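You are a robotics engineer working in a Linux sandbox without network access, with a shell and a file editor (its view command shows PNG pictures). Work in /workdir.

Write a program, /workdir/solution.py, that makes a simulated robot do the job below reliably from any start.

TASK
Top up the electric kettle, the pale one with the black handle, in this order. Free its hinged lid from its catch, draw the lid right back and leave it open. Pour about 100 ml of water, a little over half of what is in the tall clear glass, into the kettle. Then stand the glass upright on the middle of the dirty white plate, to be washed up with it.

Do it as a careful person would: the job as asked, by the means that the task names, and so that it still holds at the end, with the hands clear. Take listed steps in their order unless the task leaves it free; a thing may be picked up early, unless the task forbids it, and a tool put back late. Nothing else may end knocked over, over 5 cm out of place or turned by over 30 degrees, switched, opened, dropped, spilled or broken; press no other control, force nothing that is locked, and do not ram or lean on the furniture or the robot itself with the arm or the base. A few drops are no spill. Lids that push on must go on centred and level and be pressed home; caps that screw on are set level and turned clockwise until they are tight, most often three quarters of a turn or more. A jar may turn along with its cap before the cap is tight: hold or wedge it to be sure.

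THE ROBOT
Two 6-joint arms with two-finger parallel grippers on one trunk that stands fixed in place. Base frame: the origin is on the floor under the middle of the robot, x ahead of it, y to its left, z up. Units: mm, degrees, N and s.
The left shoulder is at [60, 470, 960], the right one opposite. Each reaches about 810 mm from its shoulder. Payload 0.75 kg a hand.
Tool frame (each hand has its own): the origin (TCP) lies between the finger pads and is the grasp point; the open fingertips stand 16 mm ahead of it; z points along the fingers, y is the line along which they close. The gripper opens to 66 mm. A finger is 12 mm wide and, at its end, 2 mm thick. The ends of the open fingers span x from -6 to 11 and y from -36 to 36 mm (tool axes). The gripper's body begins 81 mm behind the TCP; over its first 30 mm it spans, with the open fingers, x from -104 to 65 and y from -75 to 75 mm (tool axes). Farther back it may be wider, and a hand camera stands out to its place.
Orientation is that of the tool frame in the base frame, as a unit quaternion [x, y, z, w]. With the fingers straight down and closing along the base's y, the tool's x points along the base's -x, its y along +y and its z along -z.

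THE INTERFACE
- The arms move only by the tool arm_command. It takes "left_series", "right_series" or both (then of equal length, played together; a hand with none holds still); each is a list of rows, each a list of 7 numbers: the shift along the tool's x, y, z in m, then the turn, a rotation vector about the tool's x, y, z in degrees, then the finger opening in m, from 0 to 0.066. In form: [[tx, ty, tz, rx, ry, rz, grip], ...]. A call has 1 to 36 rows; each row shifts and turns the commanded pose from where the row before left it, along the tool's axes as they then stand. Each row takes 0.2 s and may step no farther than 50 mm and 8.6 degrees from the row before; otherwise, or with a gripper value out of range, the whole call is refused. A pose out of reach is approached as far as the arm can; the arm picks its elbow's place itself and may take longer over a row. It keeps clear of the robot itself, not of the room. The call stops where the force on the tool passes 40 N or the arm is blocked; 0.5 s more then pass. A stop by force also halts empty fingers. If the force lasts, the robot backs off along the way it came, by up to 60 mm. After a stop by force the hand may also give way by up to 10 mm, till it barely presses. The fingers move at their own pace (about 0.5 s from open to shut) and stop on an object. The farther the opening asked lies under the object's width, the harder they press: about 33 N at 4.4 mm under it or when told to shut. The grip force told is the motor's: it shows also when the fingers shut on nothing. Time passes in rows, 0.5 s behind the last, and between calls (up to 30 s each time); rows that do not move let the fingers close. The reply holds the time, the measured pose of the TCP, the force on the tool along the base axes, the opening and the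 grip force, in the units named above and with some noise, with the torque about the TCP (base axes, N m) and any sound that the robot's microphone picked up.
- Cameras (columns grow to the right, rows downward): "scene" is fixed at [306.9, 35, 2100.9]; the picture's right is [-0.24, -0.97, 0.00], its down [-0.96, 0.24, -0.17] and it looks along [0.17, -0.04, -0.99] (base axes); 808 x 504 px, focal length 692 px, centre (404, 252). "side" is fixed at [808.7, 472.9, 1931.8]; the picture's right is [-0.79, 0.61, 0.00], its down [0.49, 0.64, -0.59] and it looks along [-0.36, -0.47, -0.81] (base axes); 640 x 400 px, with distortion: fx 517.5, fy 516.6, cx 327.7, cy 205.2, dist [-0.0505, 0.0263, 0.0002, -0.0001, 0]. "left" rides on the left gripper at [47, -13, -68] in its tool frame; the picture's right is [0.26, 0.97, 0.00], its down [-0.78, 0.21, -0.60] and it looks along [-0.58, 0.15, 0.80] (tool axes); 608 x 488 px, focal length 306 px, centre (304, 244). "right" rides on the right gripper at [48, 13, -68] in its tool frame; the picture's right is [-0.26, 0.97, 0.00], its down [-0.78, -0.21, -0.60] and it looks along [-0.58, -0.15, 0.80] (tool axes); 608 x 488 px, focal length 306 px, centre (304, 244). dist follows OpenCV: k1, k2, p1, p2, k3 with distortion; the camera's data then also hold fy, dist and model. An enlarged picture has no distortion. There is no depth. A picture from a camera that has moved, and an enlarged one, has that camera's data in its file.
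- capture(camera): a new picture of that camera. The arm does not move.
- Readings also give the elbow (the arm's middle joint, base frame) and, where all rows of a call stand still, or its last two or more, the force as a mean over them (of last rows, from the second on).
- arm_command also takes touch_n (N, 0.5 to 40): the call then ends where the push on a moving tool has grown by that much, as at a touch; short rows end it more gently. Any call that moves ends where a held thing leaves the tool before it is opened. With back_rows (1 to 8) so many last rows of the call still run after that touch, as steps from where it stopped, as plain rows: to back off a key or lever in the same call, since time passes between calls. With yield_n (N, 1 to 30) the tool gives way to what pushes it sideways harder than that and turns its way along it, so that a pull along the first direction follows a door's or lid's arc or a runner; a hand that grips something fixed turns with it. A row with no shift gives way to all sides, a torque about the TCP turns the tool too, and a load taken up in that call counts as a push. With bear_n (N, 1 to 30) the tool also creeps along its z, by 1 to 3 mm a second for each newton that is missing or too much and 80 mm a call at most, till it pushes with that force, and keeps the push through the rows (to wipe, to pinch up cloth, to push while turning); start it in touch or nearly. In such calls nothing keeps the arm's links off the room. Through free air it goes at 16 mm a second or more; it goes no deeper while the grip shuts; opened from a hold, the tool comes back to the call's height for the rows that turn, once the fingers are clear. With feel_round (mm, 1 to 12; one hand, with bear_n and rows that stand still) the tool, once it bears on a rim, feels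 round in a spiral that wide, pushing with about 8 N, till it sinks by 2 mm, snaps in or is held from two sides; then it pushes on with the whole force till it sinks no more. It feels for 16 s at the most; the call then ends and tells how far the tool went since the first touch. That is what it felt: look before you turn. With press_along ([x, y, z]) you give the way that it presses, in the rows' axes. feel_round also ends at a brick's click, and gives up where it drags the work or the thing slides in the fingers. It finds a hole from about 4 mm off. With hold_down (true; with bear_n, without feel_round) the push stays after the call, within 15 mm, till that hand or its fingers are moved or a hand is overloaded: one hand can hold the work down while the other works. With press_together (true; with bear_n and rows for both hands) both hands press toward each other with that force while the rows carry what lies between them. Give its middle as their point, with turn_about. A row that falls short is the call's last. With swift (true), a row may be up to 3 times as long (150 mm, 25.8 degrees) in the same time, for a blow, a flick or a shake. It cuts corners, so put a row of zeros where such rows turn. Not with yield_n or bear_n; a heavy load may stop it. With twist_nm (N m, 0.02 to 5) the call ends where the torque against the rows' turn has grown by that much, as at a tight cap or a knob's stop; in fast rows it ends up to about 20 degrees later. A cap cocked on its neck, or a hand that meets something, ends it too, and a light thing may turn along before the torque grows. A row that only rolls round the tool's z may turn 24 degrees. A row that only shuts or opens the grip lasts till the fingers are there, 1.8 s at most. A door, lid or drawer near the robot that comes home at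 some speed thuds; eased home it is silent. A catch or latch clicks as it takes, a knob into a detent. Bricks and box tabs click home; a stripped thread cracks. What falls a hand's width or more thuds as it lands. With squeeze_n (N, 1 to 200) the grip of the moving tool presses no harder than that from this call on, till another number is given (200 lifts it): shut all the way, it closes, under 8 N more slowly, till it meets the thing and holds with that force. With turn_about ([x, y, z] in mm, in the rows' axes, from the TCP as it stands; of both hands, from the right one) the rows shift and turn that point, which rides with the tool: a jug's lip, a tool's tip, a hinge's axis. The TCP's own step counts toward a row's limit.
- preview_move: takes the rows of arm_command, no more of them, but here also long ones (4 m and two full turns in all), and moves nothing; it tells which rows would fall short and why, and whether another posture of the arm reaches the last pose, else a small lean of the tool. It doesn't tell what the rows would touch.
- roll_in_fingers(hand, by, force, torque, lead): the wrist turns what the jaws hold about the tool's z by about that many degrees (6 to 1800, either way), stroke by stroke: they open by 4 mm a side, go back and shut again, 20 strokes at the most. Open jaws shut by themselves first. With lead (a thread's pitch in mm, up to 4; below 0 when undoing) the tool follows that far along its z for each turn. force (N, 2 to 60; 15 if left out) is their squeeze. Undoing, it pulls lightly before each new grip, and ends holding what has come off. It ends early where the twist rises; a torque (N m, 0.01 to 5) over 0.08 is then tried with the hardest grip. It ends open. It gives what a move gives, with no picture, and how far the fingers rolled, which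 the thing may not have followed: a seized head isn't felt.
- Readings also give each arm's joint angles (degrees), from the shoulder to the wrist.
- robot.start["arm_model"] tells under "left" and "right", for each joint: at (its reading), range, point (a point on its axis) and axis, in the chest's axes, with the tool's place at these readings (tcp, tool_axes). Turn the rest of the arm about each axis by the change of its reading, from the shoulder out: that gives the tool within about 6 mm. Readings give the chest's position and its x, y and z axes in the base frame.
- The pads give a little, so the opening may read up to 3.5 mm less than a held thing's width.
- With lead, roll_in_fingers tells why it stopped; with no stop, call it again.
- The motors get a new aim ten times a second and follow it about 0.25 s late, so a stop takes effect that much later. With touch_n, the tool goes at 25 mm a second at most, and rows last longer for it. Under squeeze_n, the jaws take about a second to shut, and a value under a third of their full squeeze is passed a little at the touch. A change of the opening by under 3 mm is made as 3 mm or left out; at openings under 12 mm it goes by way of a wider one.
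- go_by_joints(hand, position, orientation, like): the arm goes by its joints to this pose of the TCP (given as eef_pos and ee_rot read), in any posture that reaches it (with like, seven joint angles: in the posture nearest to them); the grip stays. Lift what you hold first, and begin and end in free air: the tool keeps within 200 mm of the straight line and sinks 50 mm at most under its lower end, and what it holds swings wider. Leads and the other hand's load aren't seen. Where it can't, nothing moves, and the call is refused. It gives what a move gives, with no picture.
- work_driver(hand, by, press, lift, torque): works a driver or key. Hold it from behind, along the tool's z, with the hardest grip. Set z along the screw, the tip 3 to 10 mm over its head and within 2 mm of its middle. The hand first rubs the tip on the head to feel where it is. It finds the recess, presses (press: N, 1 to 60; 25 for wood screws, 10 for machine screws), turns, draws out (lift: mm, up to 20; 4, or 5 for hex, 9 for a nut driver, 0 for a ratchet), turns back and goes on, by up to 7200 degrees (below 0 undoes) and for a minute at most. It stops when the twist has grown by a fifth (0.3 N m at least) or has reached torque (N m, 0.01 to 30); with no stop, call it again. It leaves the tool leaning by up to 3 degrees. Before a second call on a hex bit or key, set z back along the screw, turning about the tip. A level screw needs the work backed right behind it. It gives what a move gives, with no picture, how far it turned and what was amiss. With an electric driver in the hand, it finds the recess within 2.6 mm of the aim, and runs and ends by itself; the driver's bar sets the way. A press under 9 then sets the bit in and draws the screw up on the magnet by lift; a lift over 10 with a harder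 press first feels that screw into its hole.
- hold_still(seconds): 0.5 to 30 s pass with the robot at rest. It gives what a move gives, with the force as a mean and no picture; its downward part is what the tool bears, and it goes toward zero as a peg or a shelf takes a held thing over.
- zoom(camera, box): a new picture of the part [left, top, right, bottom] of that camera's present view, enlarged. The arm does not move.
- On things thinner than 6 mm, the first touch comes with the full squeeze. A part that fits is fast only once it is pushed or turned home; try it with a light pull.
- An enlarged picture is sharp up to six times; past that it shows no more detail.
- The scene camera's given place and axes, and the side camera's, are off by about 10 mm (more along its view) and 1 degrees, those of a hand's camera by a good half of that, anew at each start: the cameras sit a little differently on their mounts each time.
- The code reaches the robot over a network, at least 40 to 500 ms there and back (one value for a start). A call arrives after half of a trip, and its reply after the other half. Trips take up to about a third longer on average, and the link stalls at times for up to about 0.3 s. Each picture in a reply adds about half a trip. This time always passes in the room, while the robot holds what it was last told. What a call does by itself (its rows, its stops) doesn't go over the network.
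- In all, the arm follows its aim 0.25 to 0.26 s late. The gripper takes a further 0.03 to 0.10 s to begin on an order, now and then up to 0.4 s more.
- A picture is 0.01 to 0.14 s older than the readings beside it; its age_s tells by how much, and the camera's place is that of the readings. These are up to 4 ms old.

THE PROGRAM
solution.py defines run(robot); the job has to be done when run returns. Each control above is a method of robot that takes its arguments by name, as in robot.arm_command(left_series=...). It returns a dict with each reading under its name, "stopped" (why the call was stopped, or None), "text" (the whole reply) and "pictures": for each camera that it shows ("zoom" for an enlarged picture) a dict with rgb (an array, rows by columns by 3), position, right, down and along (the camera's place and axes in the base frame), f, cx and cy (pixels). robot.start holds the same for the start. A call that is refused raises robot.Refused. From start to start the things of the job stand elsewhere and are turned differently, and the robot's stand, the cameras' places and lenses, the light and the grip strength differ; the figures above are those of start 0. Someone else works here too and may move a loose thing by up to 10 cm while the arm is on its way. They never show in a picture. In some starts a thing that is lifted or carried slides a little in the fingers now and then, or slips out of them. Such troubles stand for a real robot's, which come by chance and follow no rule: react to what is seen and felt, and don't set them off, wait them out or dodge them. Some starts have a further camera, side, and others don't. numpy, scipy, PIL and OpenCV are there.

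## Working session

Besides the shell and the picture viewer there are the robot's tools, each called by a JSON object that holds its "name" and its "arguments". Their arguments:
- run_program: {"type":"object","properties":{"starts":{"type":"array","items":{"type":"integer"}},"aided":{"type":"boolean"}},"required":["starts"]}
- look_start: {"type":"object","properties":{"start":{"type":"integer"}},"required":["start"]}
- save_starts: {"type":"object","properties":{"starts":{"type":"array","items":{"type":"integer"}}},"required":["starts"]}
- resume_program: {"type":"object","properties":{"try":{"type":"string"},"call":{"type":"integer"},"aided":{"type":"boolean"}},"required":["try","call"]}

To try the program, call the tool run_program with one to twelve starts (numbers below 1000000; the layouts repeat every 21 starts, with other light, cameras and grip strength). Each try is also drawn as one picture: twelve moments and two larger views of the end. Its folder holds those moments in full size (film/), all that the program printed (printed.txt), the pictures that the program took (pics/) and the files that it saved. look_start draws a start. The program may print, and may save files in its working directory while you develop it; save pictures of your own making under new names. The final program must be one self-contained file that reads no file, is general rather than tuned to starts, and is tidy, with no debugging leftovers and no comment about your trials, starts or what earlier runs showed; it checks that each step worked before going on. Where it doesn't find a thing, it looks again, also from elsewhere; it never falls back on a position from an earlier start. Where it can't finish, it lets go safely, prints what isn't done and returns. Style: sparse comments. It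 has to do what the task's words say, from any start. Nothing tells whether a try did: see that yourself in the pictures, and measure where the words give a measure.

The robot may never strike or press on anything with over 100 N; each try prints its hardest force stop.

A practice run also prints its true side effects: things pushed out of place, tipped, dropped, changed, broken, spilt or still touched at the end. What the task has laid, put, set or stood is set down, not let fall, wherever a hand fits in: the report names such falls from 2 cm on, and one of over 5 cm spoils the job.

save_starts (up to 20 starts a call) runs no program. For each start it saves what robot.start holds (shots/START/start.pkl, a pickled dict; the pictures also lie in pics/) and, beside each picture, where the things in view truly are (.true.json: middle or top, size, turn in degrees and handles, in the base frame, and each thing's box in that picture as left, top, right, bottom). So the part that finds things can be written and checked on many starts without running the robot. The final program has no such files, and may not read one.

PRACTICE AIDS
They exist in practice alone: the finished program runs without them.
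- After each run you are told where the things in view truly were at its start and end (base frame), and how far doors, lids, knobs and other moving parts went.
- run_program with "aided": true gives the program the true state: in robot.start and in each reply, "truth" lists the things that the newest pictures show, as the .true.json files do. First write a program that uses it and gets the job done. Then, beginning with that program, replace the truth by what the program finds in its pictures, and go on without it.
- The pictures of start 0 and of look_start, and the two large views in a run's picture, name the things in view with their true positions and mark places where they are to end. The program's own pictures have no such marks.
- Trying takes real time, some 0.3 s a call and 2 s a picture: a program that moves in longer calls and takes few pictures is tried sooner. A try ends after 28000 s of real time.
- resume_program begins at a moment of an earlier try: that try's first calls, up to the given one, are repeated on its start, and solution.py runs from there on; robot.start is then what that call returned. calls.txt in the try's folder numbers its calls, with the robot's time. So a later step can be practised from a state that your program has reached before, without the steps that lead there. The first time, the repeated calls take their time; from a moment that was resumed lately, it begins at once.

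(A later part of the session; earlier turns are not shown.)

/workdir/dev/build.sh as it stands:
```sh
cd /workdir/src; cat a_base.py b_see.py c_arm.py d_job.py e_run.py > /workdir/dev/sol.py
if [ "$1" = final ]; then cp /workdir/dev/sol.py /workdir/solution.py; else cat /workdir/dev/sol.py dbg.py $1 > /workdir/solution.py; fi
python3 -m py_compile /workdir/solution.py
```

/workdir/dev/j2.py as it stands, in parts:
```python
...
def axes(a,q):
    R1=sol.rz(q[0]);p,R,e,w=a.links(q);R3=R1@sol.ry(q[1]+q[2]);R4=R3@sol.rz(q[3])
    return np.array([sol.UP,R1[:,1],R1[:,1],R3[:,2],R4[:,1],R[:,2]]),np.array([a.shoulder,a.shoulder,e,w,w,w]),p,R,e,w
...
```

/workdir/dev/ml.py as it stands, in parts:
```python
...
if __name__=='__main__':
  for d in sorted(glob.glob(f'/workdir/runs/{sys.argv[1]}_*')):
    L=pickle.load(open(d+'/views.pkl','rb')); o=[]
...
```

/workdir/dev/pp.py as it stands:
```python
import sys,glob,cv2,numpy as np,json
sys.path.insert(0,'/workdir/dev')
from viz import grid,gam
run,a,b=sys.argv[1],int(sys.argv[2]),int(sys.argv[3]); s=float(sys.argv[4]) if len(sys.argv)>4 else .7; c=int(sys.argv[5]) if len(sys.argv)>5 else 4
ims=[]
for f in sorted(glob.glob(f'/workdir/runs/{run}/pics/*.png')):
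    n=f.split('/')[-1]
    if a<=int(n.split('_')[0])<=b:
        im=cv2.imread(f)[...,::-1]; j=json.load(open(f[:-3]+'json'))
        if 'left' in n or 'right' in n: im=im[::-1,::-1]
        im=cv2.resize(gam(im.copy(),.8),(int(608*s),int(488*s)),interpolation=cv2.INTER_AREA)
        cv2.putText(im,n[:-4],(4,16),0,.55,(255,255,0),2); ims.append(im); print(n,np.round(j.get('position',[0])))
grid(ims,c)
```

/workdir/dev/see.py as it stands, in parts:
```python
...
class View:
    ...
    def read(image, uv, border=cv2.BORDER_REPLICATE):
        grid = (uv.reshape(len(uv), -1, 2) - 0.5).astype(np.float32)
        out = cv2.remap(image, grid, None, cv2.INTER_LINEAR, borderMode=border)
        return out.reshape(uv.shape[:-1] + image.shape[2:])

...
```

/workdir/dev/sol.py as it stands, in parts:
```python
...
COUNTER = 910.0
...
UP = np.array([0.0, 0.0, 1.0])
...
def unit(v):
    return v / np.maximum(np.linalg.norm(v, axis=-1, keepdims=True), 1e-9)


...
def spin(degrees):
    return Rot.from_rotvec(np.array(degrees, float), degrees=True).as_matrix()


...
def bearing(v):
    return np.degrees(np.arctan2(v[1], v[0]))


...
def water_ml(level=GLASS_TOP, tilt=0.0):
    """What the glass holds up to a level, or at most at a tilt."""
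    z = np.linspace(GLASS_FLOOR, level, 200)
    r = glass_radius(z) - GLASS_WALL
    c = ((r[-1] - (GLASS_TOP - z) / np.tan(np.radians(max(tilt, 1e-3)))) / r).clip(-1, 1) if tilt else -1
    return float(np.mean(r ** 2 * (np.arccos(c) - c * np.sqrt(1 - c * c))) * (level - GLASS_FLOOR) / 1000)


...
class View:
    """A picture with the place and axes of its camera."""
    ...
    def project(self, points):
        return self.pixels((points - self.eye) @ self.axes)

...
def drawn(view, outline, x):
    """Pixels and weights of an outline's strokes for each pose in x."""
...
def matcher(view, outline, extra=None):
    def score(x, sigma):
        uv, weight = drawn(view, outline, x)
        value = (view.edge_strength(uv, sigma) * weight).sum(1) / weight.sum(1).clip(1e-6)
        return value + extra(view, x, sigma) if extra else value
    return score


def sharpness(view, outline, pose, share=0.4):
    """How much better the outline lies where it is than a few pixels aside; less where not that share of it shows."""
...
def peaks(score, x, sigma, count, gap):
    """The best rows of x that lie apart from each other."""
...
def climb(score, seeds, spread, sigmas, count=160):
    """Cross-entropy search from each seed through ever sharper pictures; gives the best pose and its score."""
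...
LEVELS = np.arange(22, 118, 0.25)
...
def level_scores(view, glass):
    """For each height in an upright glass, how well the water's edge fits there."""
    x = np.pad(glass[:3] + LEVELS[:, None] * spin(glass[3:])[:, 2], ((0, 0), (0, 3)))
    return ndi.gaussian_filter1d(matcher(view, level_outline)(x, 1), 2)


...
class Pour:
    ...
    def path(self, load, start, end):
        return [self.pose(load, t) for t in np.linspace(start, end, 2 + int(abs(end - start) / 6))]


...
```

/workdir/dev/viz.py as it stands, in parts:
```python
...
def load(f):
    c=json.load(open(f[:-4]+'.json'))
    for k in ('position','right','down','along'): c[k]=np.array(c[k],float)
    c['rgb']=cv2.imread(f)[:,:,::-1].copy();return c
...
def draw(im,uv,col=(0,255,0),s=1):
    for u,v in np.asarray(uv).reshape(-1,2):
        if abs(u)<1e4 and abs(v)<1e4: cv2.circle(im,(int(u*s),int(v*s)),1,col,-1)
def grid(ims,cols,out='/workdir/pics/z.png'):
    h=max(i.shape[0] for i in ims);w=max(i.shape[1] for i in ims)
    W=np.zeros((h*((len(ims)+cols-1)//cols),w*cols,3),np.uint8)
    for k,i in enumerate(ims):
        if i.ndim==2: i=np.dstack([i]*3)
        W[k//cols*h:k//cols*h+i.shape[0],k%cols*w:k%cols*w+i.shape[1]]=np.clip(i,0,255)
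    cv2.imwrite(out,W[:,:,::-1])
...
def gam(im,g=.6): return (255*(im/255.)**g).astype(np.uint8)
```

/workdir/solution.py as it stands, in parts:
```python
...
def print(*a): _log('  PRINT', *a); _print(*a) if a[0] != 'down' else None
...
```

View /workdir/runs/041_start1123/film.png

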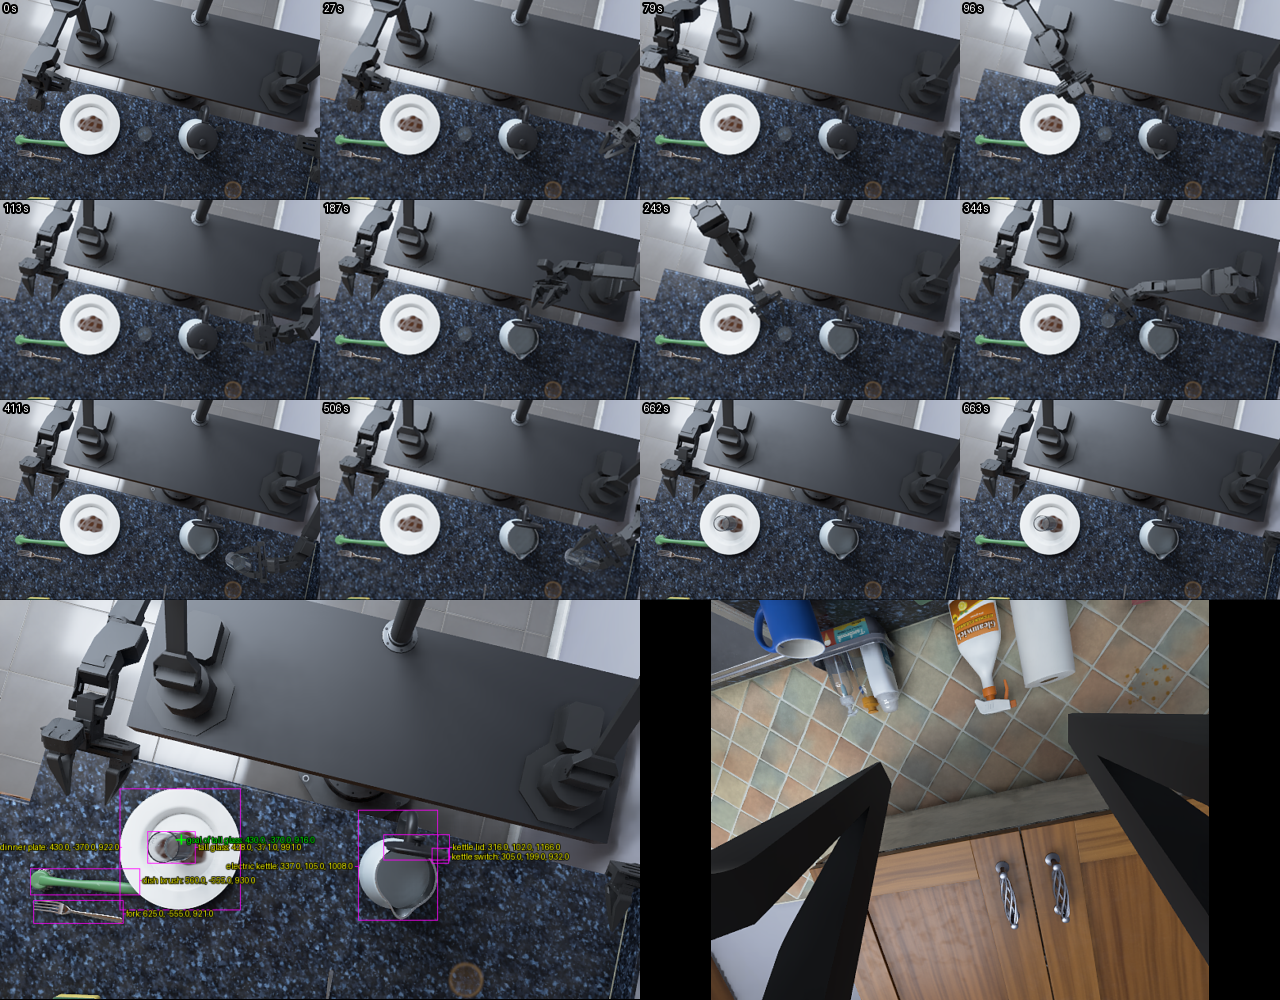

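```bash
cd /workdir; sh dev/build.sh final; wc -l solution.py; awk 'length>120' solution.py | wc -l; python3 -m pyflakes solution.py 2>&1 | head; grep -n "#" solution.py | grep -v "# ------" | cut -c1-170; grep -n "open(\|pickle\|truth\|print(" solution.py
cat > dev/fin_ml.py <<'E'
# amounts from the saved pictures alone: first and last view of the standing glass
import sys,glob,json,os; sys.path.insert(0,'/workdir/dev')
import numpy as np, cv2
from sol import *
from viz import grid,gam,draw
def pic(f):
    j=json.load(open(f[:-3]+'json')); j['rgb']=cv2.imread(f)[...,::-1].copy(); return View(j)
def measure(f,z):
    V=pic(f); d=V.axes[:,2]; best=None
    # the glass is somewhere on the counter below the middle of the picture
    ray=unit(V.axes@[0,-0.35,1]) if False else d
    t=np.arange(120,480,4.); a=np.arange(-26,26.1,.8)
    h=bearing(d); x=np.array([[V.eye[0]+r*np.cos(np.radians(h+b)),V.eye[1]+r*np.sin(np.radians(h+b)),z+dz,0,0,0] for r in t for b in a for dz in (-14,0,14)])
    sc=matcher(V,glass_outline)
    P,v=climb(sc,peaks(sc,x,2.5,14,12),[3,3,5,2.5,2.5,0],(2.5,1.6,1,1),160)
    s=level_scores(V,P); lv=LEVELS[s.argmax()]
    im=gam(V.rgb.copy(),.75); im=cv2.resize(im,None,fx=2,fy=2,interpolation=cv2.INTER_CUBIC)
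    draw(im,drawn(V,glass_outline,P[None])[0][:,:,::3],(0,255,0),2)
    L=np.r_[P[:3]+lv*spin(P[3:])[:,2],P[3:]]; uv,w=drawn(V,level_outline,L[None]); draw(im,uv[0][w[0]>0][::2,0],(255,0,0),2)
    c=(V.project(P[:3]+75*UP)*2).astype(int); im=np.pad(im,((220,220),(220,220),(0,0)))[c[1]+220-190:c[1]+220+190,c[0]+220-125:c[0]+220+125][::-1,::-1].copy()
    cv2.putText(im,f'{water_ml(lv):.0f} ml',(4,20),0,.7,(255,255,0),2)
    return water_ml(lv),sharpness(V,glass_outline,P),im
ims=[]
for d in sorted(glob.glob(f'/workdir/runs/{sys.argv[1]}_*')):
    F=sorted(glob.glob(d+'/pics/*.png'),key=lambda f:int(os.path.basename(f).split('_')[0]))
    z=next(i for i,f in enumerate(F) if 'zoom' in f)
    first=[f for f in F[z:] if 'right' in f][1]; last=[f for f in F if 'right' in os.path.basename(f)][-1]
    a,b=measure(first,COUNTER),measure(last,COUNTER+6)
    cv2.putText(a[2],d[-4:],(4,370),0,.7,(255,255,0),2); ims+=[a[2],b[2]]
    print(d[-9:],f'before {a[0]:.0f} (s{a[1]:.2f}) after {b[0]:.0f} (s{b[1]:.2f}) poured {a[0]-b[0]:.0f}',flush=True)
grid(ims,8)
E
python3 dev/fin_ml.py 041
```

```text
1741 solution.py
0
python3.13: No module named pyflakes
20:CLINGING_ML = 6.0   # stays in the tipped glass beyond what its shape holds
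21:SIDE_LEVEL = 2.6    # the water's level reads that much lower in the hand than from above
84:# Kettle: x toward the handle, z up from the foot.
129:K = 6   # points to a stroke of an outline
423:    # A shut lid's outline fits the open rim too, so an open lid counts by its own edges.
464:        doubt = ((held_at - 110) / 25).clip(0, 1)   # the water's edge looks like the rim of a glass that has slid far
555:    # The right turn makes both families of joints periodic on the wall.
614:        self.doubtful = []  # poses that the kettle may have; it may be open or shut there, and turned any way
693:        self.offset = np.zeros(6)   # the joints' true angles less their readings
694:        self.load = None            # the held glass's foot and axis in the tool frame
698:        self.lead = np.zeros(3)     # how far the big joints are sent on against their friction
1242:        self.shifts = {}            # by thing: where a hand sees it, less where the scene camera does
1243:        self.kettle_picture = None  # from above, when a hand last saw the kettle
1244:        self.levels = []            # scores for the water's level, from each look since the glass was last tipped
1246:        self.tipped = 0.0           # the farthest tilt so far
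1247:        self.stuck = []             # an arm for each time it held the glass and found no way to pour
1260:    # ---- looking
1374:    # ---- the lid
1428:    # ---- the glass
1578:    # ---- pouring
1683:    # ---- the plate
1699:    # ---- all steps
1681:            print(f'Not done: the right amount of water ({self.full_ml - left:.0f} ml were poured).')
1712:    def lid_stays_open(self):
1722:                if lid not in self.todo and not self.lid_stays_open():
1727:                if self.lid_stays_open():
1741:        print(f"Not done: {', '.join(job.todo) or 'the last check'} ({trouble}).")
start1113 before 177 (s0.31) after 166 (s0.13) poured 11
start1114 before 180 (s0.28) after 74 (s0.26) poured 105
start1115 before 175 (s0.30) after 80 (s0.28) poured 95
start1116 before 177 (s0.32) after 74 (s0.28) poured 102
start1117 before 180 (s0.30) after 79 (s0.26) poured 102
start1118 before 175 (s0.27) after 22 (s0.16) poured 153
start1119 before 174 (s0.32) after 71 (s0.25) poured 103
start1120 before 175 (s0.24) after 265 (s0.17) poured -90
start1121 before 180 (s0.31) after 74 (s0.26) poured 106
start1122 before 177 (s0.31) after 71 (s0.19) poured 105
start1123 before 175 (s0.33) after 66 (s0.29) poured 110
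start1124 before 22 (s0.21) after 76 (s0.29) poured -54
```

View /workdir/pics/z.png

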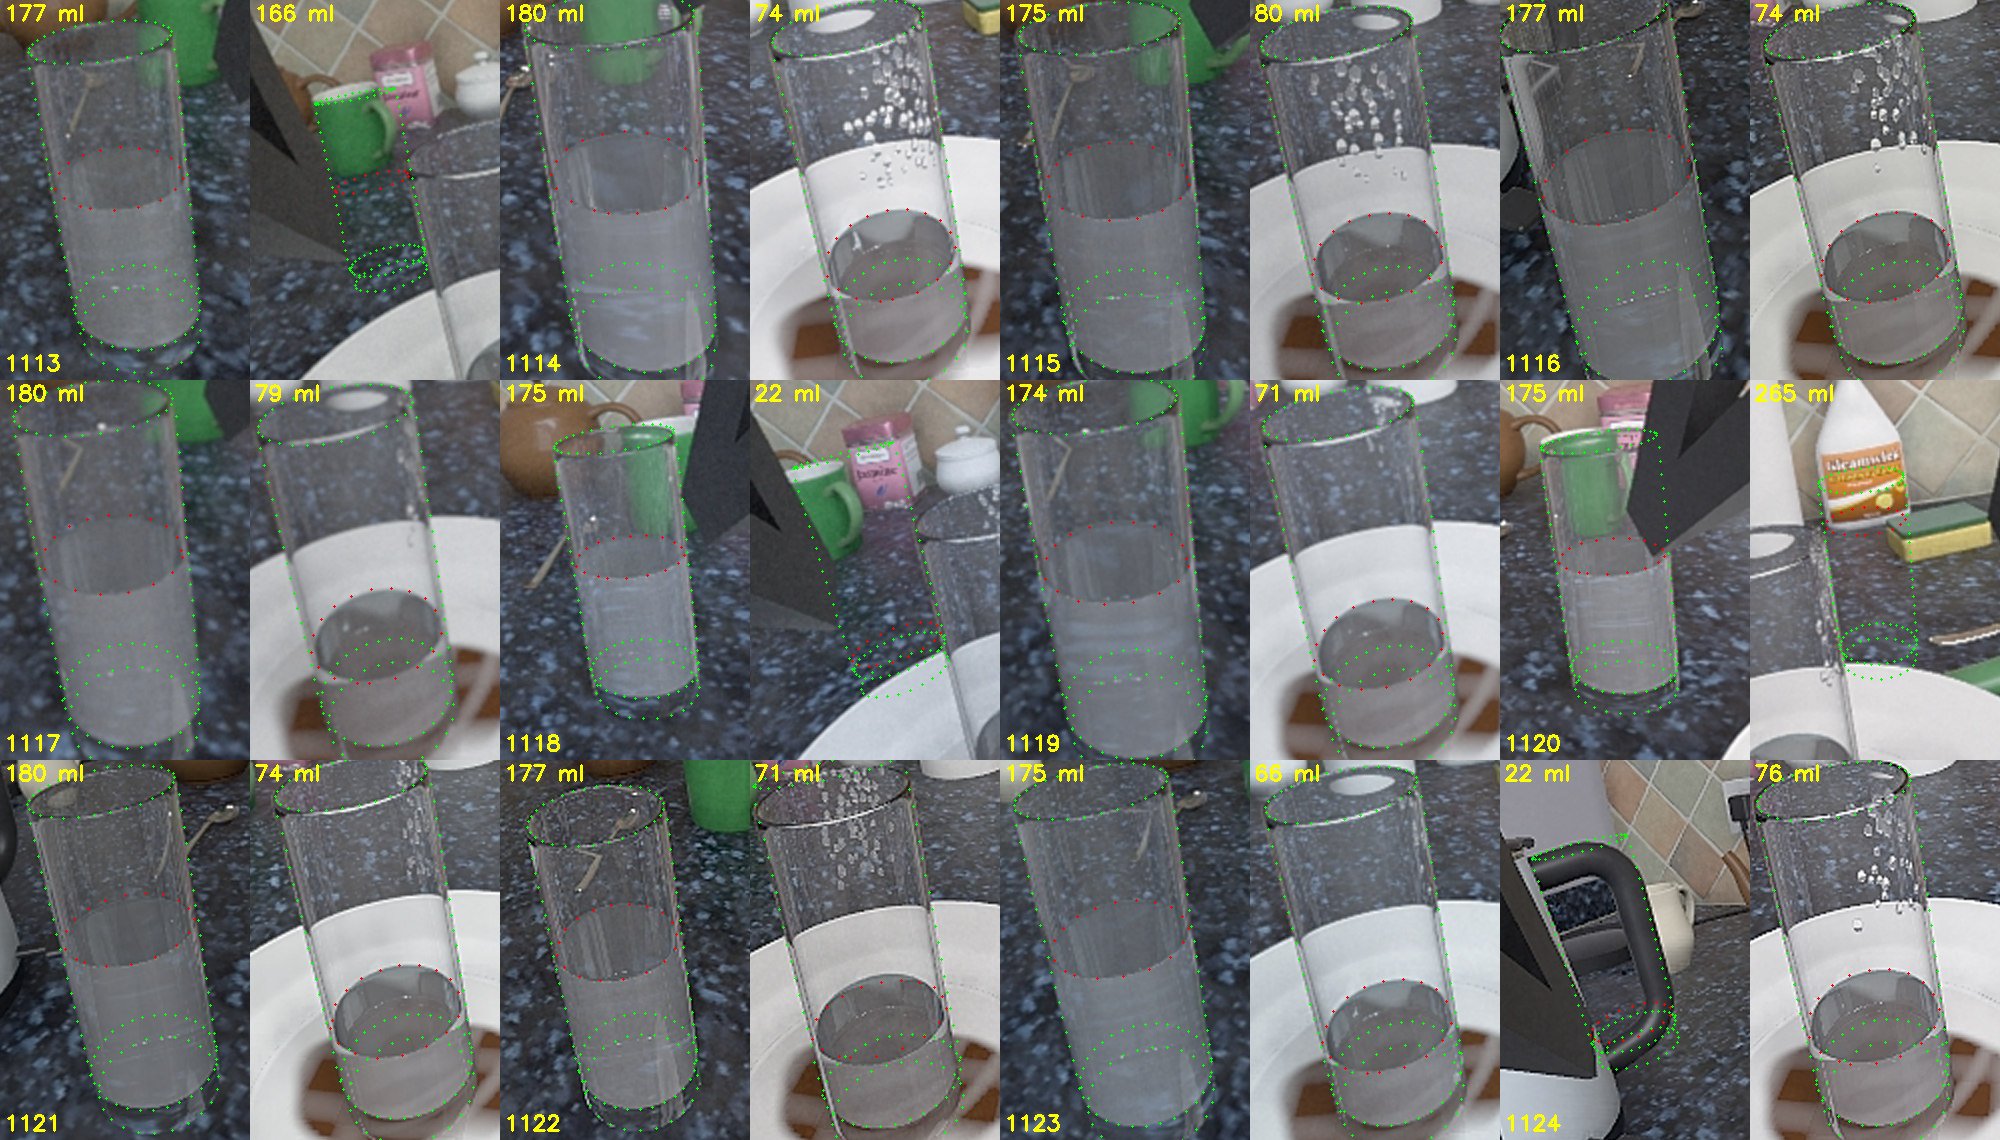

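```bash
cd /workdir; python3 - <<'E'
s=open('dev/fin_ml.py').read()
a=s.index("    ray=unit("); b=s.index("    s=level_scores")
s=s[:a]+'''    t=np.arange(170,420,4.); a=np.arange(-24,24.1,.8)
    h=bearing(d); sc=matcher(V,glass_outline); fits=[]
    for zs,far in (((-14,0,14),320),((-28,-14,0,14,28),420),((-28,0,28),300)):
        x=np.array([[V.eye[0]+r*np.cos(np.radians(h+b)),V.eye[1]+r*np.sin(np.radians(h+b)),z+dz,0,0,0] for r in t if r<far for b in a for dz in zs])
        fits+=[climb(sc,[seed],[3,3,5,2.5,2.5,0],(3,2.2,1.6,1,1),160)[0] for seed in peaks(sc,x,3,22,14)]
        P=max(fits,key=lambda P:sharpness(V,glass_outline,P))
        if sharpness(V,glass_outline,P)>.235: break
'''+s[b:]
open('dev/fin_ml.py','w').write(s)
E
python3 dev/fin_ml.py 041
```

```text
start1113 before 176 (s0.31) after 73 (s0.26) poured 103
start1114 before 180 (s0.28) after 74 (s0.26) poured 106
start1115 before 175 (s0.30) after 79 (s0.28) poured 96
start1116 before 177 (s0.32) after 75 (s0.28) poured 102
start1117 before 180 (s0.30) after 79 (s0.26) poured 102
start1118 before 175 (s0.27) after 73 (s0.25) poured 103
start1119 before 174 (s0.32) after 71 (s0.25) poured 103
start1120 before 173 (s0.23) after 76 (s0.28) poured 98
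start1121 before 180 (s0.31) after 74 (s0.26) poured 106
start1122 before 176 (s0.31) after 78 (s0.26) poured 98
start1123 before 175 (s0.33) after 66 (s0.29) poured 110
start1124 before 178 (s0.29) after 75 (s0.28) poured 103
```

{"name": "run_program", "arguments": {"starts": [1125,1126,1127,1128,1129,1130,1131,1132,1133,1134,1135,1136]}}

```text
start 1125: the program ran to its end; ended at 373 s after 205 calls; force stops 0; side effects: none; picture: runs/042_start1125/film.png
truly, at the start (base frame, mm): kettle lid middle [612.0, 308.0, 1109.0], turned to -0.0 degrees (shut 0.0, open 82.0); tall glass middle [558.0, -77.0, 985.0], turned -49.0 degrees; electric kettle middle [613.0, 336.0, 1008.0], turned 90.0 degrees; plate top [530.0, -270.0, 916.0], turned -90.0 degrees; dinner plate middle [530.0, -270.0, 922.0], turned -90.0 degrees; dish brush middle [660.0, -455.0, 930.0], turned -82.0 degrees
truly, at the end (base frame, mm): kettle lid middle [612.0, 357.0, 1166.0], turned to 82.0 degrees (shut 0.0, open 82.0); tall glass middle [529.0, -272.0, 991.0], turned -67.0 degrees; electric kettle middle [613.0, 335.0, 1008.0], turned 89.0 degrees; plate top [530.0, -270.0, 916.0], turned -90.0 degrees; dinner plate middle [530.0, -270.0, 922.0], turned -90.0 degrees; dish brush middle [660.0, -455.0, 930.0], turned -82.0 degrees
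truly, parts that move: kettle lid turns from 0 (shut) to 82 (open) degrees: -0 at the start, -0 to 82 on the way, 82 at the end; kettle switch turns from 0 (shut) to 14 (open) degrees: -0 at the start, -0 to -0 on the way, 0 at the end; dial turns from 0 (shut) to 355 (open) degrees: 0 at the start, 0 to 0 on the way, 0 at the end

start 1126: the program ran to its end; ended at 503 s after 224 calls; force stops 0; side effects: none; picture: runs/042_start1126/film.png
truly, at the start (base frame, mm): kettle lid middle [557.0, 201.0, 1109.0], turned to -0.0 degrees (shut 0.0, open 82.0); tall glass middle [578.0, 3.0, 985.0], turned 148.0 degrees; electric kettle middle [531.0, 212.0, 1008.0], turned 159.0 degrees; plate top [530.0, -270.0, 916.0], turned -90.0 degrees; kettle switch middle [544.0, 310.0, 932.0], turned to -0.0 degrees (shut 0.0, open 14.0); dinner plate middle [530.0, -270.0, 922.0], turned -90.0 degrees; dish brush middle [660.0, -455.0, 930.0], turned -82.0 degrees
truly, at the end (base frame, mm): kettle lid middle [508.0, 221.0, 1166.0], turned to 81.9 degrees (shut 0.0, open 82.0); tall glass middle [527.0, -273.0, 991.0], turned 87.0 degrees; electric kettle middle [529.0, 213.0, 1008.0], turned 158.0 degrees; plate top [530.0, -270.0, 916.0], turned -90.0 degrees; kettle switch middle [543.0, 311.0, 932.0], turned to 0.0 degrees (shut 0.0, open 14.0); dinner plate middle [530.0, -270.0, 922.0], turned -90.0 degrees; dish brush middle [660.0, -455.0, 930.0], turned -82.0 degrees
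truly, parts that move: kettle lid turns from 0 (shut) to 82 (open) degrees: -0 at the start, -0 to 82 on the way, 81.9 at the end; kettle switch turns from 0 (shut) to 14 (open) degrees: -0 at the start, -0 to -0 on the way, 0 at the end; cutlery drawer slides from 0 (shut) to 420 (open) mm: 0 at the start, 0 to 0 on the way, 0 at the end; dial turns from 0 (shut) to 355 (open) degrees: 0 at the start, 0 to 0 on the way, 0 at the end

start 1127: the program ran to its end; ended at 498 s after 262 calls; force stops 0; side effects: none; picture: runs/042_start1127/film.png
truly, at the start (base frame, mm): kettle lid middle [565.0, 278.0, 1109.0], turned to -0.0 degrees (shut 0.0, open 82.0); tall glass middle [645.0, -33.0, 985.0], turned 136.0 degrees; electric kettle middle [537.0, 285.0, 1008.0], turned 168.0 degrees; plate top [530.0, -270.0, 916.0], turned -90.0 degrees; kettle switch middle [534.0, 384.0, 932.0], turned to -0.0 degrees (shut 0.0, open 14.0); dinner plate middle [530.0, -270.0, 922.0], turned -90.0 degrees; dish brush middle [660.0, -455.0, 930.0], turned -82.0 degrees
truly, at the end (base frame, mm): kettle lid middle [514.0, 289.0, 1166.0], turned to 81.8 degrees (shut 0.0, open 82.0); tall glass middle [530.0, -274.0, 991.0], turned 124.0 degrees; electric kettle middle [536.0, 285.0, 1008.0], turned 167.0 degrees; plate top [530.0, -270.0, 916.0], turned -90.0 degrees; kettle switch middle [533.0, 385.0, 932.0], turned to 0.0 degrees (shut 0.0, open 14.0); dinner plate middle [530.0, -270.0, 922.0], turned -90.0 degrees; dish brush middle [660.0, -455.0, 930.0], turned -82.0 degrees
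truly, parts that move: kettle lid turns from 0 (shut) to 82 (open) degrees: -0 at the start, -0 to 82 on the way, 81.8 at the end; kettle switch turns from 0 (shut) to 14 (open) degrees: -0 at the start, -0 to -0 on the way, 0 at the end; dial turns from 0 (shut) to 355 (open) degrees: 0 at the start, 0 to 0 on the way, 0 at the end

start 1128: the program ran to its end; ended at 331 s after 167 calls; force stops 0; side effects: none; picture: runs/042_start1128/film.png
truly, at the start (base frame, mm): kettle lid middle [409.0, 105.0, 1109.0], turned to -0.0 degrees (shut 0.0, open 82.0); tall glass middle [487.0, -61.0, 985.0], turned -113.0 degrees; electric kettle middle [425.0, 128.0, 1008.0], turned 57.0 degrees; plate top [430.0, -270.0, 916.0], turned -90.0 degrees; dinner plate middle [430.0, -270.0, 922.0], turned -90.0 degrees; dish brush middle [560.0, -455.0, 930.0], turned -82.0 degrees; dial middle [570.0, 670.0, 958.0], turned to 0.0 degrees (shut 0.0, open 355.0); fork middle [625.0, -455.0, 921.0], turned -87.0 degrees; kitchen timer middle [570.0, 670.0, 927.0], turned -65.0 degrees; cutlery drawer middle [489.0, -369.0, 774.0], slid to 0.0 (shut 0.0, open 420.0)
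truly, at the end (base frame, mm): kettle lid middle [435.0, 145.0, 1166.0], turned to 82.0 degrees (shut 0.0, open 82.0); tall glass middle [427.0, -273.0, 991.0], turned -144.0 degrees; electric kettle middle [423.0, 127.0, 1008.0], turned 56.0 degrees; plate top [430.0, -270.0, 916.0], turned -90.0 degrees; dish brush middle [560.0, -455.0, 930.0], turned -82.0 degrees; dinner plate middle [430.0, -270.0, 922.0], turned -90.0 degrees; dial middle [570.0, 670.0, 958.0], turned to 0.0 degrees (shut 0.0, open 355.0); fork middle [625.0, -455.0, 921.0], turned -87.0 degrees; kitchen timer middle [570.0, 670.0, 927.0], turned -65.0 degrees
truly, parts that move: kettle lid turns from 0 (shut) to 82 (open) degrees: -0 at the start, -0 to 82 on the way, 82 at the end; dial turns from 0 (shut) to 355 (open) degrees: 0 at the start, 0 to 0 on the way, 0 at the end; cutlery drawer slides from 0 (shut) to 420 (open) mm: 0 at the start, 0 to 0 on the way, 0 at the end; kettle switch turns from 0 (shut) to 14 (open) degrees: -0 at the start, -0 to -0 on the way, 0 at the end

start 1129: the program ran to its end; ended at 305 s after 122 calls; force stops 0; side effects: glass is still touched; picture: runs/042_start1129/film.png
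truly, at the start (base frame, mm): kettle lid middle [369.0, 92.0, 1109.0], turned to -0.0 degrees (shut 0.0, open 82.0); tall glass middle [532.0, -69.0, 985.0], turned -117.0 degrees; electric kettle middle [361.0, 65.0, 1008.0], turned -105.0 degrees; plate top [430.0, -320.0, 916.0], turned -90.0 degrees; dinner plate middle [430.0, -320.0, 922.0], turned -90.0 degrees; dish brush middle [560.0, -505.0, 930.0], turned -82.0 degrees; dial middle [570.0, 620.0, 958.0], turned to 0.0 degrees (shut 0.0, open 355.0); kitchen timer middle [570.0, 620.0, 927.0], turned -65.0 degrees; fork middle [625.0, -505.0, 921.0], turned -87.0 degrees; cutlery drawer middle [489.0, -418.0, 774.0], slid to 0.0 (shut 0.0, open 420.0)
truly, at the end (base frame, mm): kettle lid middle [356.0, 44.0, 1166.0], turned to 81.9 degrees (shut 0.0, open 82.0); tall glass middle [564.0, 18.0, 987.0], turned -109.0 degrees; electric kettle middle [361.0, 65.0, 1008.0], turned -102.0 degrees; plate top [430.0, -320.0, 916.0], turned -90.0 degrees; teaspoon middle [680.0, 80.0, 917.0], turned 5.0 degrees; mug middle [770.0, -10.0, 957.0], turned -115.0 degrees; kettle switch middle [261.0, 62.0, 932.0], turned to 0.0 degrees (shut 0.0, open 14.0); teapot lid middle [871.0, 196.0, 1039.0], turned -80.0 degrees; dinner plate middle [430.0, -320.0, 922.0], turned -90.0 degrees; teapot middle [870.0, 200.0, 969.0], turned -80.0 degrees; lid middle [940.0, 0.0, 1017.0], turned -86.0 degrees; milk jug middle [745.0, 340.0, 960.0], turned 10.0 degrees; dial middle [570.0, 620.0, 958.0], turned to 0.0 degrees (shut 0.0, open 355.0); tea tin middle [940.0, 0.0, 966.0], turned -86.0 degrees; sugar bowl lid middle [930.0, -120.0, 986.0], turned -90.0 degrees; kitchen timer middle [570.0, 620.0, 927.0], turned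 -65.0 degrees
truly, parts that move: kettle lid turns from 0 (shut) to 82 (open) degrees: -0 at the start, -0 to 82 on the way, 81.9 at the end; dial turns from 0 (shut) to 355 (open) degrees: 0 at the start, 0 to 0 on the way, 0 at the end; cutlery drawer slides from 0 (shut) to 420 (open) mm: 0 at the start, 0 to 0 on the way, 0 at the end; kettle switch turns from 0 (shut) to 14 (open) degrees: -0 at the start, -0 to -0 on the way, 0 at the end
Not done: pouring the water, standing the glass on the plate (the right arm has no free way with the glass).

start 1130: the program ran to its end; ended at 443 s after 255 calls; force stops 0; side effects: none; picture: runs/042_start1130/film.png
truly, at the start (base frame, mm): kettle lid middle [530.0, 213.0, 1109.0], turned to -0.0 degrees (shut 0.0, open 82.0); tall glass middle [604.0, -50.0, 985.0], turned 76.0 degrees; electric kettle middle [547.0, 191.0, 1008.0], turned -50.0 degrees; plate top [530.0, -270.0, 916.0], turned -90.0 degrees; dinner plate middle [530.0, -270.0, 922.0], turned -90.0 degrees; dish brush middle [660.0, -455.0, 930.0], turned -82.0 degrees
truly, at the end (base frame, mm): kettle lid middle [564.0, 172.0, 1166.0], turned to 82.0 degrees (shut 0.0, open 82.0); tall glass middle [528.0, -272.0, 991.0], turned 60.0 degrees; electric kettle middle [550.0, 188.0, 1008.0], turned -49.0 degrees; plate top [530.0, -270.0, 916.0], turned -90.0 degrees; dinner plate middle [530.0, -270.0, 922.0], turned -90.0 degrees; dish brush middle [660.0, -455.0, 930.0], turned -82.0 degrees
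truly, parts that move: kettle lid turns from 0 (shut) to 82 (open) degrees: -0 at the start, -0 to 82 on the way, 82 at the end; kettle switch turns from 0 (shut) to 14 (open) degrees: -0 at the start, -0 to -0 on the way, 0 at the end

start 1131: the program ran to its end; ended at 312 s after 159 calls; force stops 0; side effects: none; picture: runs/042_start1131/film.png
truly, at the start (base frame, mm): kettle lid middle [475.0, 115.0, 1109.0], turned to -0.0 degrees (shut 0.0, open 82.0); tall glass middle [441.0, -75.0, 985.0], turned -99.0 degrees; electric kettle middle [476.0, 143.0, 1008.0], turned 88.0 degrees; plate top [430.0, -320.0, 916.0], turned -90.0 degrees; dinner plate middle [430.0, -320.0, 922.0], turned -90.0 degrees; dish brush middle [560.0, -505.0, 930.0], turned -82.0 degrees; dial middle [570.0, 620.0, 958.0], turned to 0.0 degrees (shut 0.0, open 355.0); kitchen timer middle [570.0, 620.0, 927.0], turned -65.0 degrees; fork middle [625.0, -505.0, 921.0], turned -87.0 degrees; cutlery drawer middle [489.0, -418.0, 774.0], slid to 0.0 (shut 0.0, open 420.0)
truly, at the end (base frame, mm): kettle lid middle [475.0, 165.0, 1166.0], turned to 81.8 degrees (shut 0.0, open 82.0); tall glass middle [429.0, -322.0, 991.0], turned -161.0 degrees; electric kettle middle [475.0, 144.0, 1008.0], turned 87.0 degrees; plate top [430.0, -320.0, 916.0], turned -90.0 degrees; dinner plate middle [430.0, -320.0, 922.0], turned -90.0 degrees; dish brush middle [560.0, -505.0, 930.0], turned -82.0 degrees; dial middle [570.0, 620.0, 958.0], turned to 0.0 degrees (shut 0.0, open 355.0); kitchen timer middle [570.0, 620.0, 927.0], turned -65.0 degrees; fork middle [625.0, -505.0, 921.0], turned -87.0 degrees
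truly, parts that move: kettle lid turns from 0 (shut) to 82 (open) degrees: -0 at the start, -0 to 82 on the way, 81.8 at the end; dial turns from 0 (shut) to 355 (open) degrees: 0 at the start, 0 to 0 on the way, 0 at the end; cutlery drawer slides from 0 (shut) to 420 (open) mm: 0 at the start, 0 to 0 on the way, 0 at the end; kettle switch turns from 0 (shut) to 14 (open) degrees: -0 at the start, -0 to -0 on the way, 0 at the end

start 1132: the program ran to its end; ended at 312 s after 166 calls; force stops 0; side effects: none; picture: runs/042_start1132/film.png
truly, at the start (base frame, mm): kettle lid middle [459.0, -8.0, 1109.0], turned to -0.0 degrees (shut 0.0, open 82.0); tall glass middle [390.0, -185.0, 985.0], turned -13.0 degrees; electric kettle middle [450.0, 18.0, 1008.0], turned 111.0 degrees; plate top [430.0, -370.0, 916.0], turned -90.0 degrees; dinner plate middle [430.0, -370.0, 922.0], turned -90.0 degrees; dial middle [570.0, 570.0, 958.0], turned to 0.0 degrees (shut 0.0, open 355.0); dish brush middle [560.0, -555.0, 930.0], turned -82.0 degrees; kitchen timer middle [570.0, 570.0, 927.0], turned -65.0 degrees; fork middle [625.0, -555.0, 921.0], turned -87.0 degrees; cutlery drawer middle [489.0, -468.0, 774.0], slid to 0.0 (shut 0.0, open 420.0)
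truly, at the end (base frame, mm): kettle lid middle [442.0, 39.0, 1166.0], turned to 81.9 degrees (shut 0.0, open 82.0); tall glass middle [428.0, -370.0, 991.0], turned 10.0 degrees; electric kettle middle [450.0, 18.0, 1008.0], turned 111.0 degrees; plate top [430.0, -370.0, 916.0], turned -90.0 degrees; dinner plate middle [430.0, -370.0, 922.0], turned -90.0 degrees; dial middle [570.0, 570.0, 958.0], turned to 0.0 degrees (shut 0.0, open 355.0); kitchen timer middle [570.0, 570.0, 927.0], turned -65.0 degrees; dish brush middle [560.0, -555.0, 930.0], turned -82.0 degrees; fork middle [625.0, -555.0, 921.0], turned -87.0 degrees
truly, parts that move: kettle lid turns from 0 (shut) to 82 (open) degrees: -0 at the start, -0 to 82 on the way, 81.9 at the end; dial turns from 0 (shut) to 355 (open) degrees: 0 at the start, 0 to 0 on the way, 0 at the end; cutlery drawer slides from 0 (shut) to 420 (open) mm: 0 at the start, 0 to 0 on the way, 0 at the end; kettle switch turns from 0 (shut) to 14 (open) degrees: -0 at the start, -0 to -0 on the way, 0 at the end

start 1133: the program ran to its end; ended at 358 s after 179 calls; force stops 0; side effects: none; picture: runs/042_start1133/film.png
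truly, at the start (base frame, mm): kettle lid middle [382.0, 110.0, 1109.0], turned to -0.0 degrees (shut 0.0, open 82.0); tall glass middle [481.0, -110.0, 985.0], turned -89.0 degrees; electric kettle middle [410.0, 109.0, 1008.0], turned 1.0 degrees; plate top [430.0, -370.0, 916.0], turned -90.0 degrees; dinner plate middle [430.0, -370.0, 922.0], turned -90.0 degrees; dial middle [570.0, 570.0, 958.0], turned to 0.0 degrees (shut 0.0, open 355.0); dish brush middle [560.0, -555.0, 930.0], turned -82.0 degrees; kitchen timer middle [570.0, 570.0, 927.0], turned -65.0 degrees; fork middle [625.0, -555.0, 921.0], turned -87.0 degrees; cutlery drawer middle [489.0, -468.0, 774.0], slid to 0.0 (shut 0.0, open 420.0)
truly, at the end (base frame, mm): kettle lid middle [436.0, 109.0, 1166.0], turned to 81.8 degrees (shut 0.0, open 82.0); tall glass middle [427.0, -371.0, 991.0], turned -84.0 degrees; electric kettle middle [414.0, 109.0, 1008.0], turned 0.0 degrees; plate top [430.0, -370.0, 916.0], turned -90.0 degrees; dinner plate middle [430.0, -370.0, 922.0], turned -90.0 degrees; dial middle [570.0, 570.0, 958.0], turned to 0.0 degrees (shut 0.0, open 355.0); dish brush middle [560.0, -555.0, 930.0], turned -82.0 degrees; kitchen timer middle [570.0, 570.0, 927.0], turned -65.0 degrees; fork middle [625.0, -555.0, 921.0], turned -87.0 degrees
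truly, parts that move: kettle lid turns from 0 (shut) to 82 (open) degrees: -0 at the start, -0 to 82 on the way, 81.8 at the end; dial turns from 0 (shut) to 355 (open) degrees: 0 at the start, 0 to 0 on the way, 0 at the end; cutlery drawer slides from 0 (shut) to 420 (open) mm: 0 at the start, 0 to 0 on the way, 0 at the end; kettle switch turns from 0 (shut) to 14 (open) degrees: -0 at the start, -0 to -0 on the way, 0 at the end

start 1134: the program ran to its end; ended at 487 s after 259 calls; force stops 0; side effects: none; picture: runs/042_start1134/film.png
truly, at the start (base frame, mm): kettle lid middle [582.0, 210.0, 1109.0], turned to -0.0 degrees (shut 0.0, open 82.0); tall glass middle [626.0, -21.0, 985.0], turned -46.0 degrees; electric kettle middle [588.0, 182.0, 1008.0], turned -76.0 degrees; plate top [558.0, -247.0, 916.0], turned -84.0 degrees; dinner plate middle [558.0, -247.0, 922.0], turned -84.0 degrees
truly, at the end (base frame, mm): kettle lid middle [593.0, 160.0, 1166.0], turned to 81.8 degrees (shut 0.0, open 82.0); tall glass middle [557.0, -249.0, 991.0], turned -55.0 degrees; electric kettle middle [586.0, 181.0, 1008.0], turned -75.0 degrees; plate top [558.0, -247.0, 916.0], turned -84.0 degrees; dinner plate middle [558.0, -247.0, 922.0], turned -84.0 degrees
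truly, parts that move: kettle lid turns from 0 (shut) to 82 (open) degrees: -0 at the start, -0 to 82 on the way, 81.8 at the end; kettle switch turns from 0 (shut) to 14 (open) degrees: -0 at the start, -0 to -0 on the way, 0 at the end; cutlery drawer slides from 0 (shut) to 420 (open) mm: 0 at the start, 0 to 0 on the way, 0 at the end; dial turns from 0 (shut) to 355 (open) degrees: 0 at the start, 0 to 0 on the way, 0 at the end

start 1135: the program ran to its end; ended at 455 s after 258 calls; force stops 0; side effects: none; picture: runs/042_start1135/film.png
truly, at the start (base frame, mm): kettle lid middle [589.0, 206.0, 1109.0], turned to -0.0 degrees (shut 0.0, open 82.0); tall glass middle [591.0, -119.0, 985.0], turned 101.0 degrees; electric kettle middle [580.0, 179.0, 1008.0], turned -106.0 degrees; plate top [530.0, -370.0, 916.0], turned -90.0 degrees; dinner plate middle [530.0, -370.0, 922.0], turned -90.0 degrees; kettle switch middle [481.0, 182.0, 932.0], turned to -0.0 degrees (shut 0.0, open 14.0); dial middle [670.0, 570.0, 958.0], turned to 0.0 degrees (shut 0.0, open 355.0); dish brush middle [660.0, -555.0, 930.0], turned -82.0 degrees; kitchen timer middle [670.0, 570.0, 927.0], turned -65.0 degrees
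truly, at the end (base frame, mm): kettle lid middle [575.0, 158.0, 1166.0], turned to 82.0 degrees (shut 0.0, open 82.0); tall glass middle [529.0, -372.0, 991.0], turned 84.0 degrees; electric kettle middle [581.0, 179.0, 1008.0], turned -106.0 degrees; plate top [530.0, -370.0, 916.0], turned -90.0 degrees; dinner plate middle [530.0, -370.0, 922.0], turned -90.0 degrees; dial middle [670.0, 570.0, 958.0], turned to 0.0 degrees (shut 0.0, open 355.0); kettle switch middle [481.0, 183.0, 932.0], turned to 0.0 degrees (shut 0.0, open 14.0)
truly, parts that move: kettle lid turns from 0 (shut) to 82 (open) degrees: -0 at the start, -0 to 82 on the way, 82 at the end; kettle switch turns from 0 (shut) to 14 (open) degrees: -0 at the start, -0 to -0 on the way, 0 at the end; dial turns from 0 (shut) to 355 (open) degrees: 0 at the start, 0 to 0 on the way, 0 at the end; cutlery drawer slides from 0 (shut) to 420 (open) mm: 0 at the start, 0 to 0 on the way, 0 at the end

start 1136: the program ran to its end; ended at 429 s after 225 calls; force stops 0; side effects: none; picture: runs/042_start1136/film.png
truly, at the start (base frame, mm): kettle lid middle [524.0, 277.0, 1109.0], turned to -0.0 degrees (shut 0.0, open 82.0); tall glass middle [577.0, -19.0, 985.0], turned 53.0 degrees; electric kettle middle [501.0, 260.0, 1008.0], turned -141.0 degrees; plate top [530.0, -270.0, 916.0], turned -90.0 degrees; kettle switch middle [422.0, 321.0, 932.0], turned to -0.0 degrees (shut 0.0, open 14.0); dinner plate middle [530.0, -270.0, 922.0], turned -90.0 degrees; dish brush middle [660.0, -455.0, 930.0], turned -82.0 degrees
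truly, at the end (base frame, mm): kettle lid middle [491.0, 246.0, 1166.0], turned to 81.8 degrees (shut 0.0, open 82.0); tall glass middle [529.0, -272.0, 991.0], turned 1.0 degrees; electric kettle middle [508.0, 260.0, 1008.0], turned -141.0 degrees; plate top [530.0, -270.0, 916.0], turned -90.0 degrees; kettle switch middle [428.0, 320.0, 932.0], turned to 0.0 degrees (shut 0.0, open 14.0); dinner plate middle [530.0, -270.0, 922.0], turned -90.0 degrees; dish brush middle [660.0, -455.0, 930.0], turned -82.0 degrees
truly, parts that move: kettle lid turns from 0 (shut) to 82 (open) degrees: -0 at the start, -0 to 82 on the way, 81.8 at the end; kettle switch turns from 0 (shut) to 14 (open) degrees: -0 at the start, -0 to -0 on the way, 0 at the end; dial turns from 0 (shut) to 355 (open) degrees: 0 at the start, 0 to 0 on the way, 0 at the end
```

```bash
cd /workdir; tail -32 runs/042_start1129/calls.txt | tr '\n' ';'; ls runs/042_start1129/pics | grep png | tail -14 | tr '\n' ' '; python3 dev/pp.py 042_start1129 100 200 .6 4
```

```text
91 222.0 s arm_command;92 223.7 s arm_command;93 232.2 s arm_command;94 237.9 s arm_command;95 239.1 s arm_command;96 239.7 s capture;97 243.6 s capture;98 259.0 s arm_command;99 263.1 s arm_command;100 264.2 s arm_command;101 264.8 s capture;102 270.1 s arm_command;103 271.7 s arm_command;104 272.9 s arm_command;105 273.4 s capture;106 276.1 s arm_command;107 277.3 s arm_command;108 277.8 s capture;109 279.9 s arm_command;110 281.1 s arm_command;111 281.6 s capture;112 283.6 s arm_command;113 285.8 s arm_command;114 287.6 s arm_command;115 289.0 s arm_command;116 289.5 s capture;117 293.5 s arm_command;118 294.7 s arm_command;119 295.2 s capture;120 303.3 s arm_command;121 304.5 s arm_command;122 305.0 s capture;091_zoom.png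 095_left.png 096_scene.png 101_left.png 104_left.png 120_left.png 121_scene.png 126_right.png 131_right.png 134_right.png 137_right.png 143_right.png 146_right.png 150_right.png 101_left.png [ 236.  112. 1199.]
104_left.png [ 264.  102. 1165.]
120_left.png [ 271.  326. 1212.]
121_scene.png [  -3. -144. 2021.]
126_right.png [ 342. -210. 1126.]
131_right.png [ 357. -171.  968.]
134_right.png [ 395. -137.  955.]
137_right.png [ 420. -118.  951.]
143_right.png [448. -95. 951.]
146_right.png [448. -97. 996.]
150_right.png [ 478.  -22. 1038.]
```

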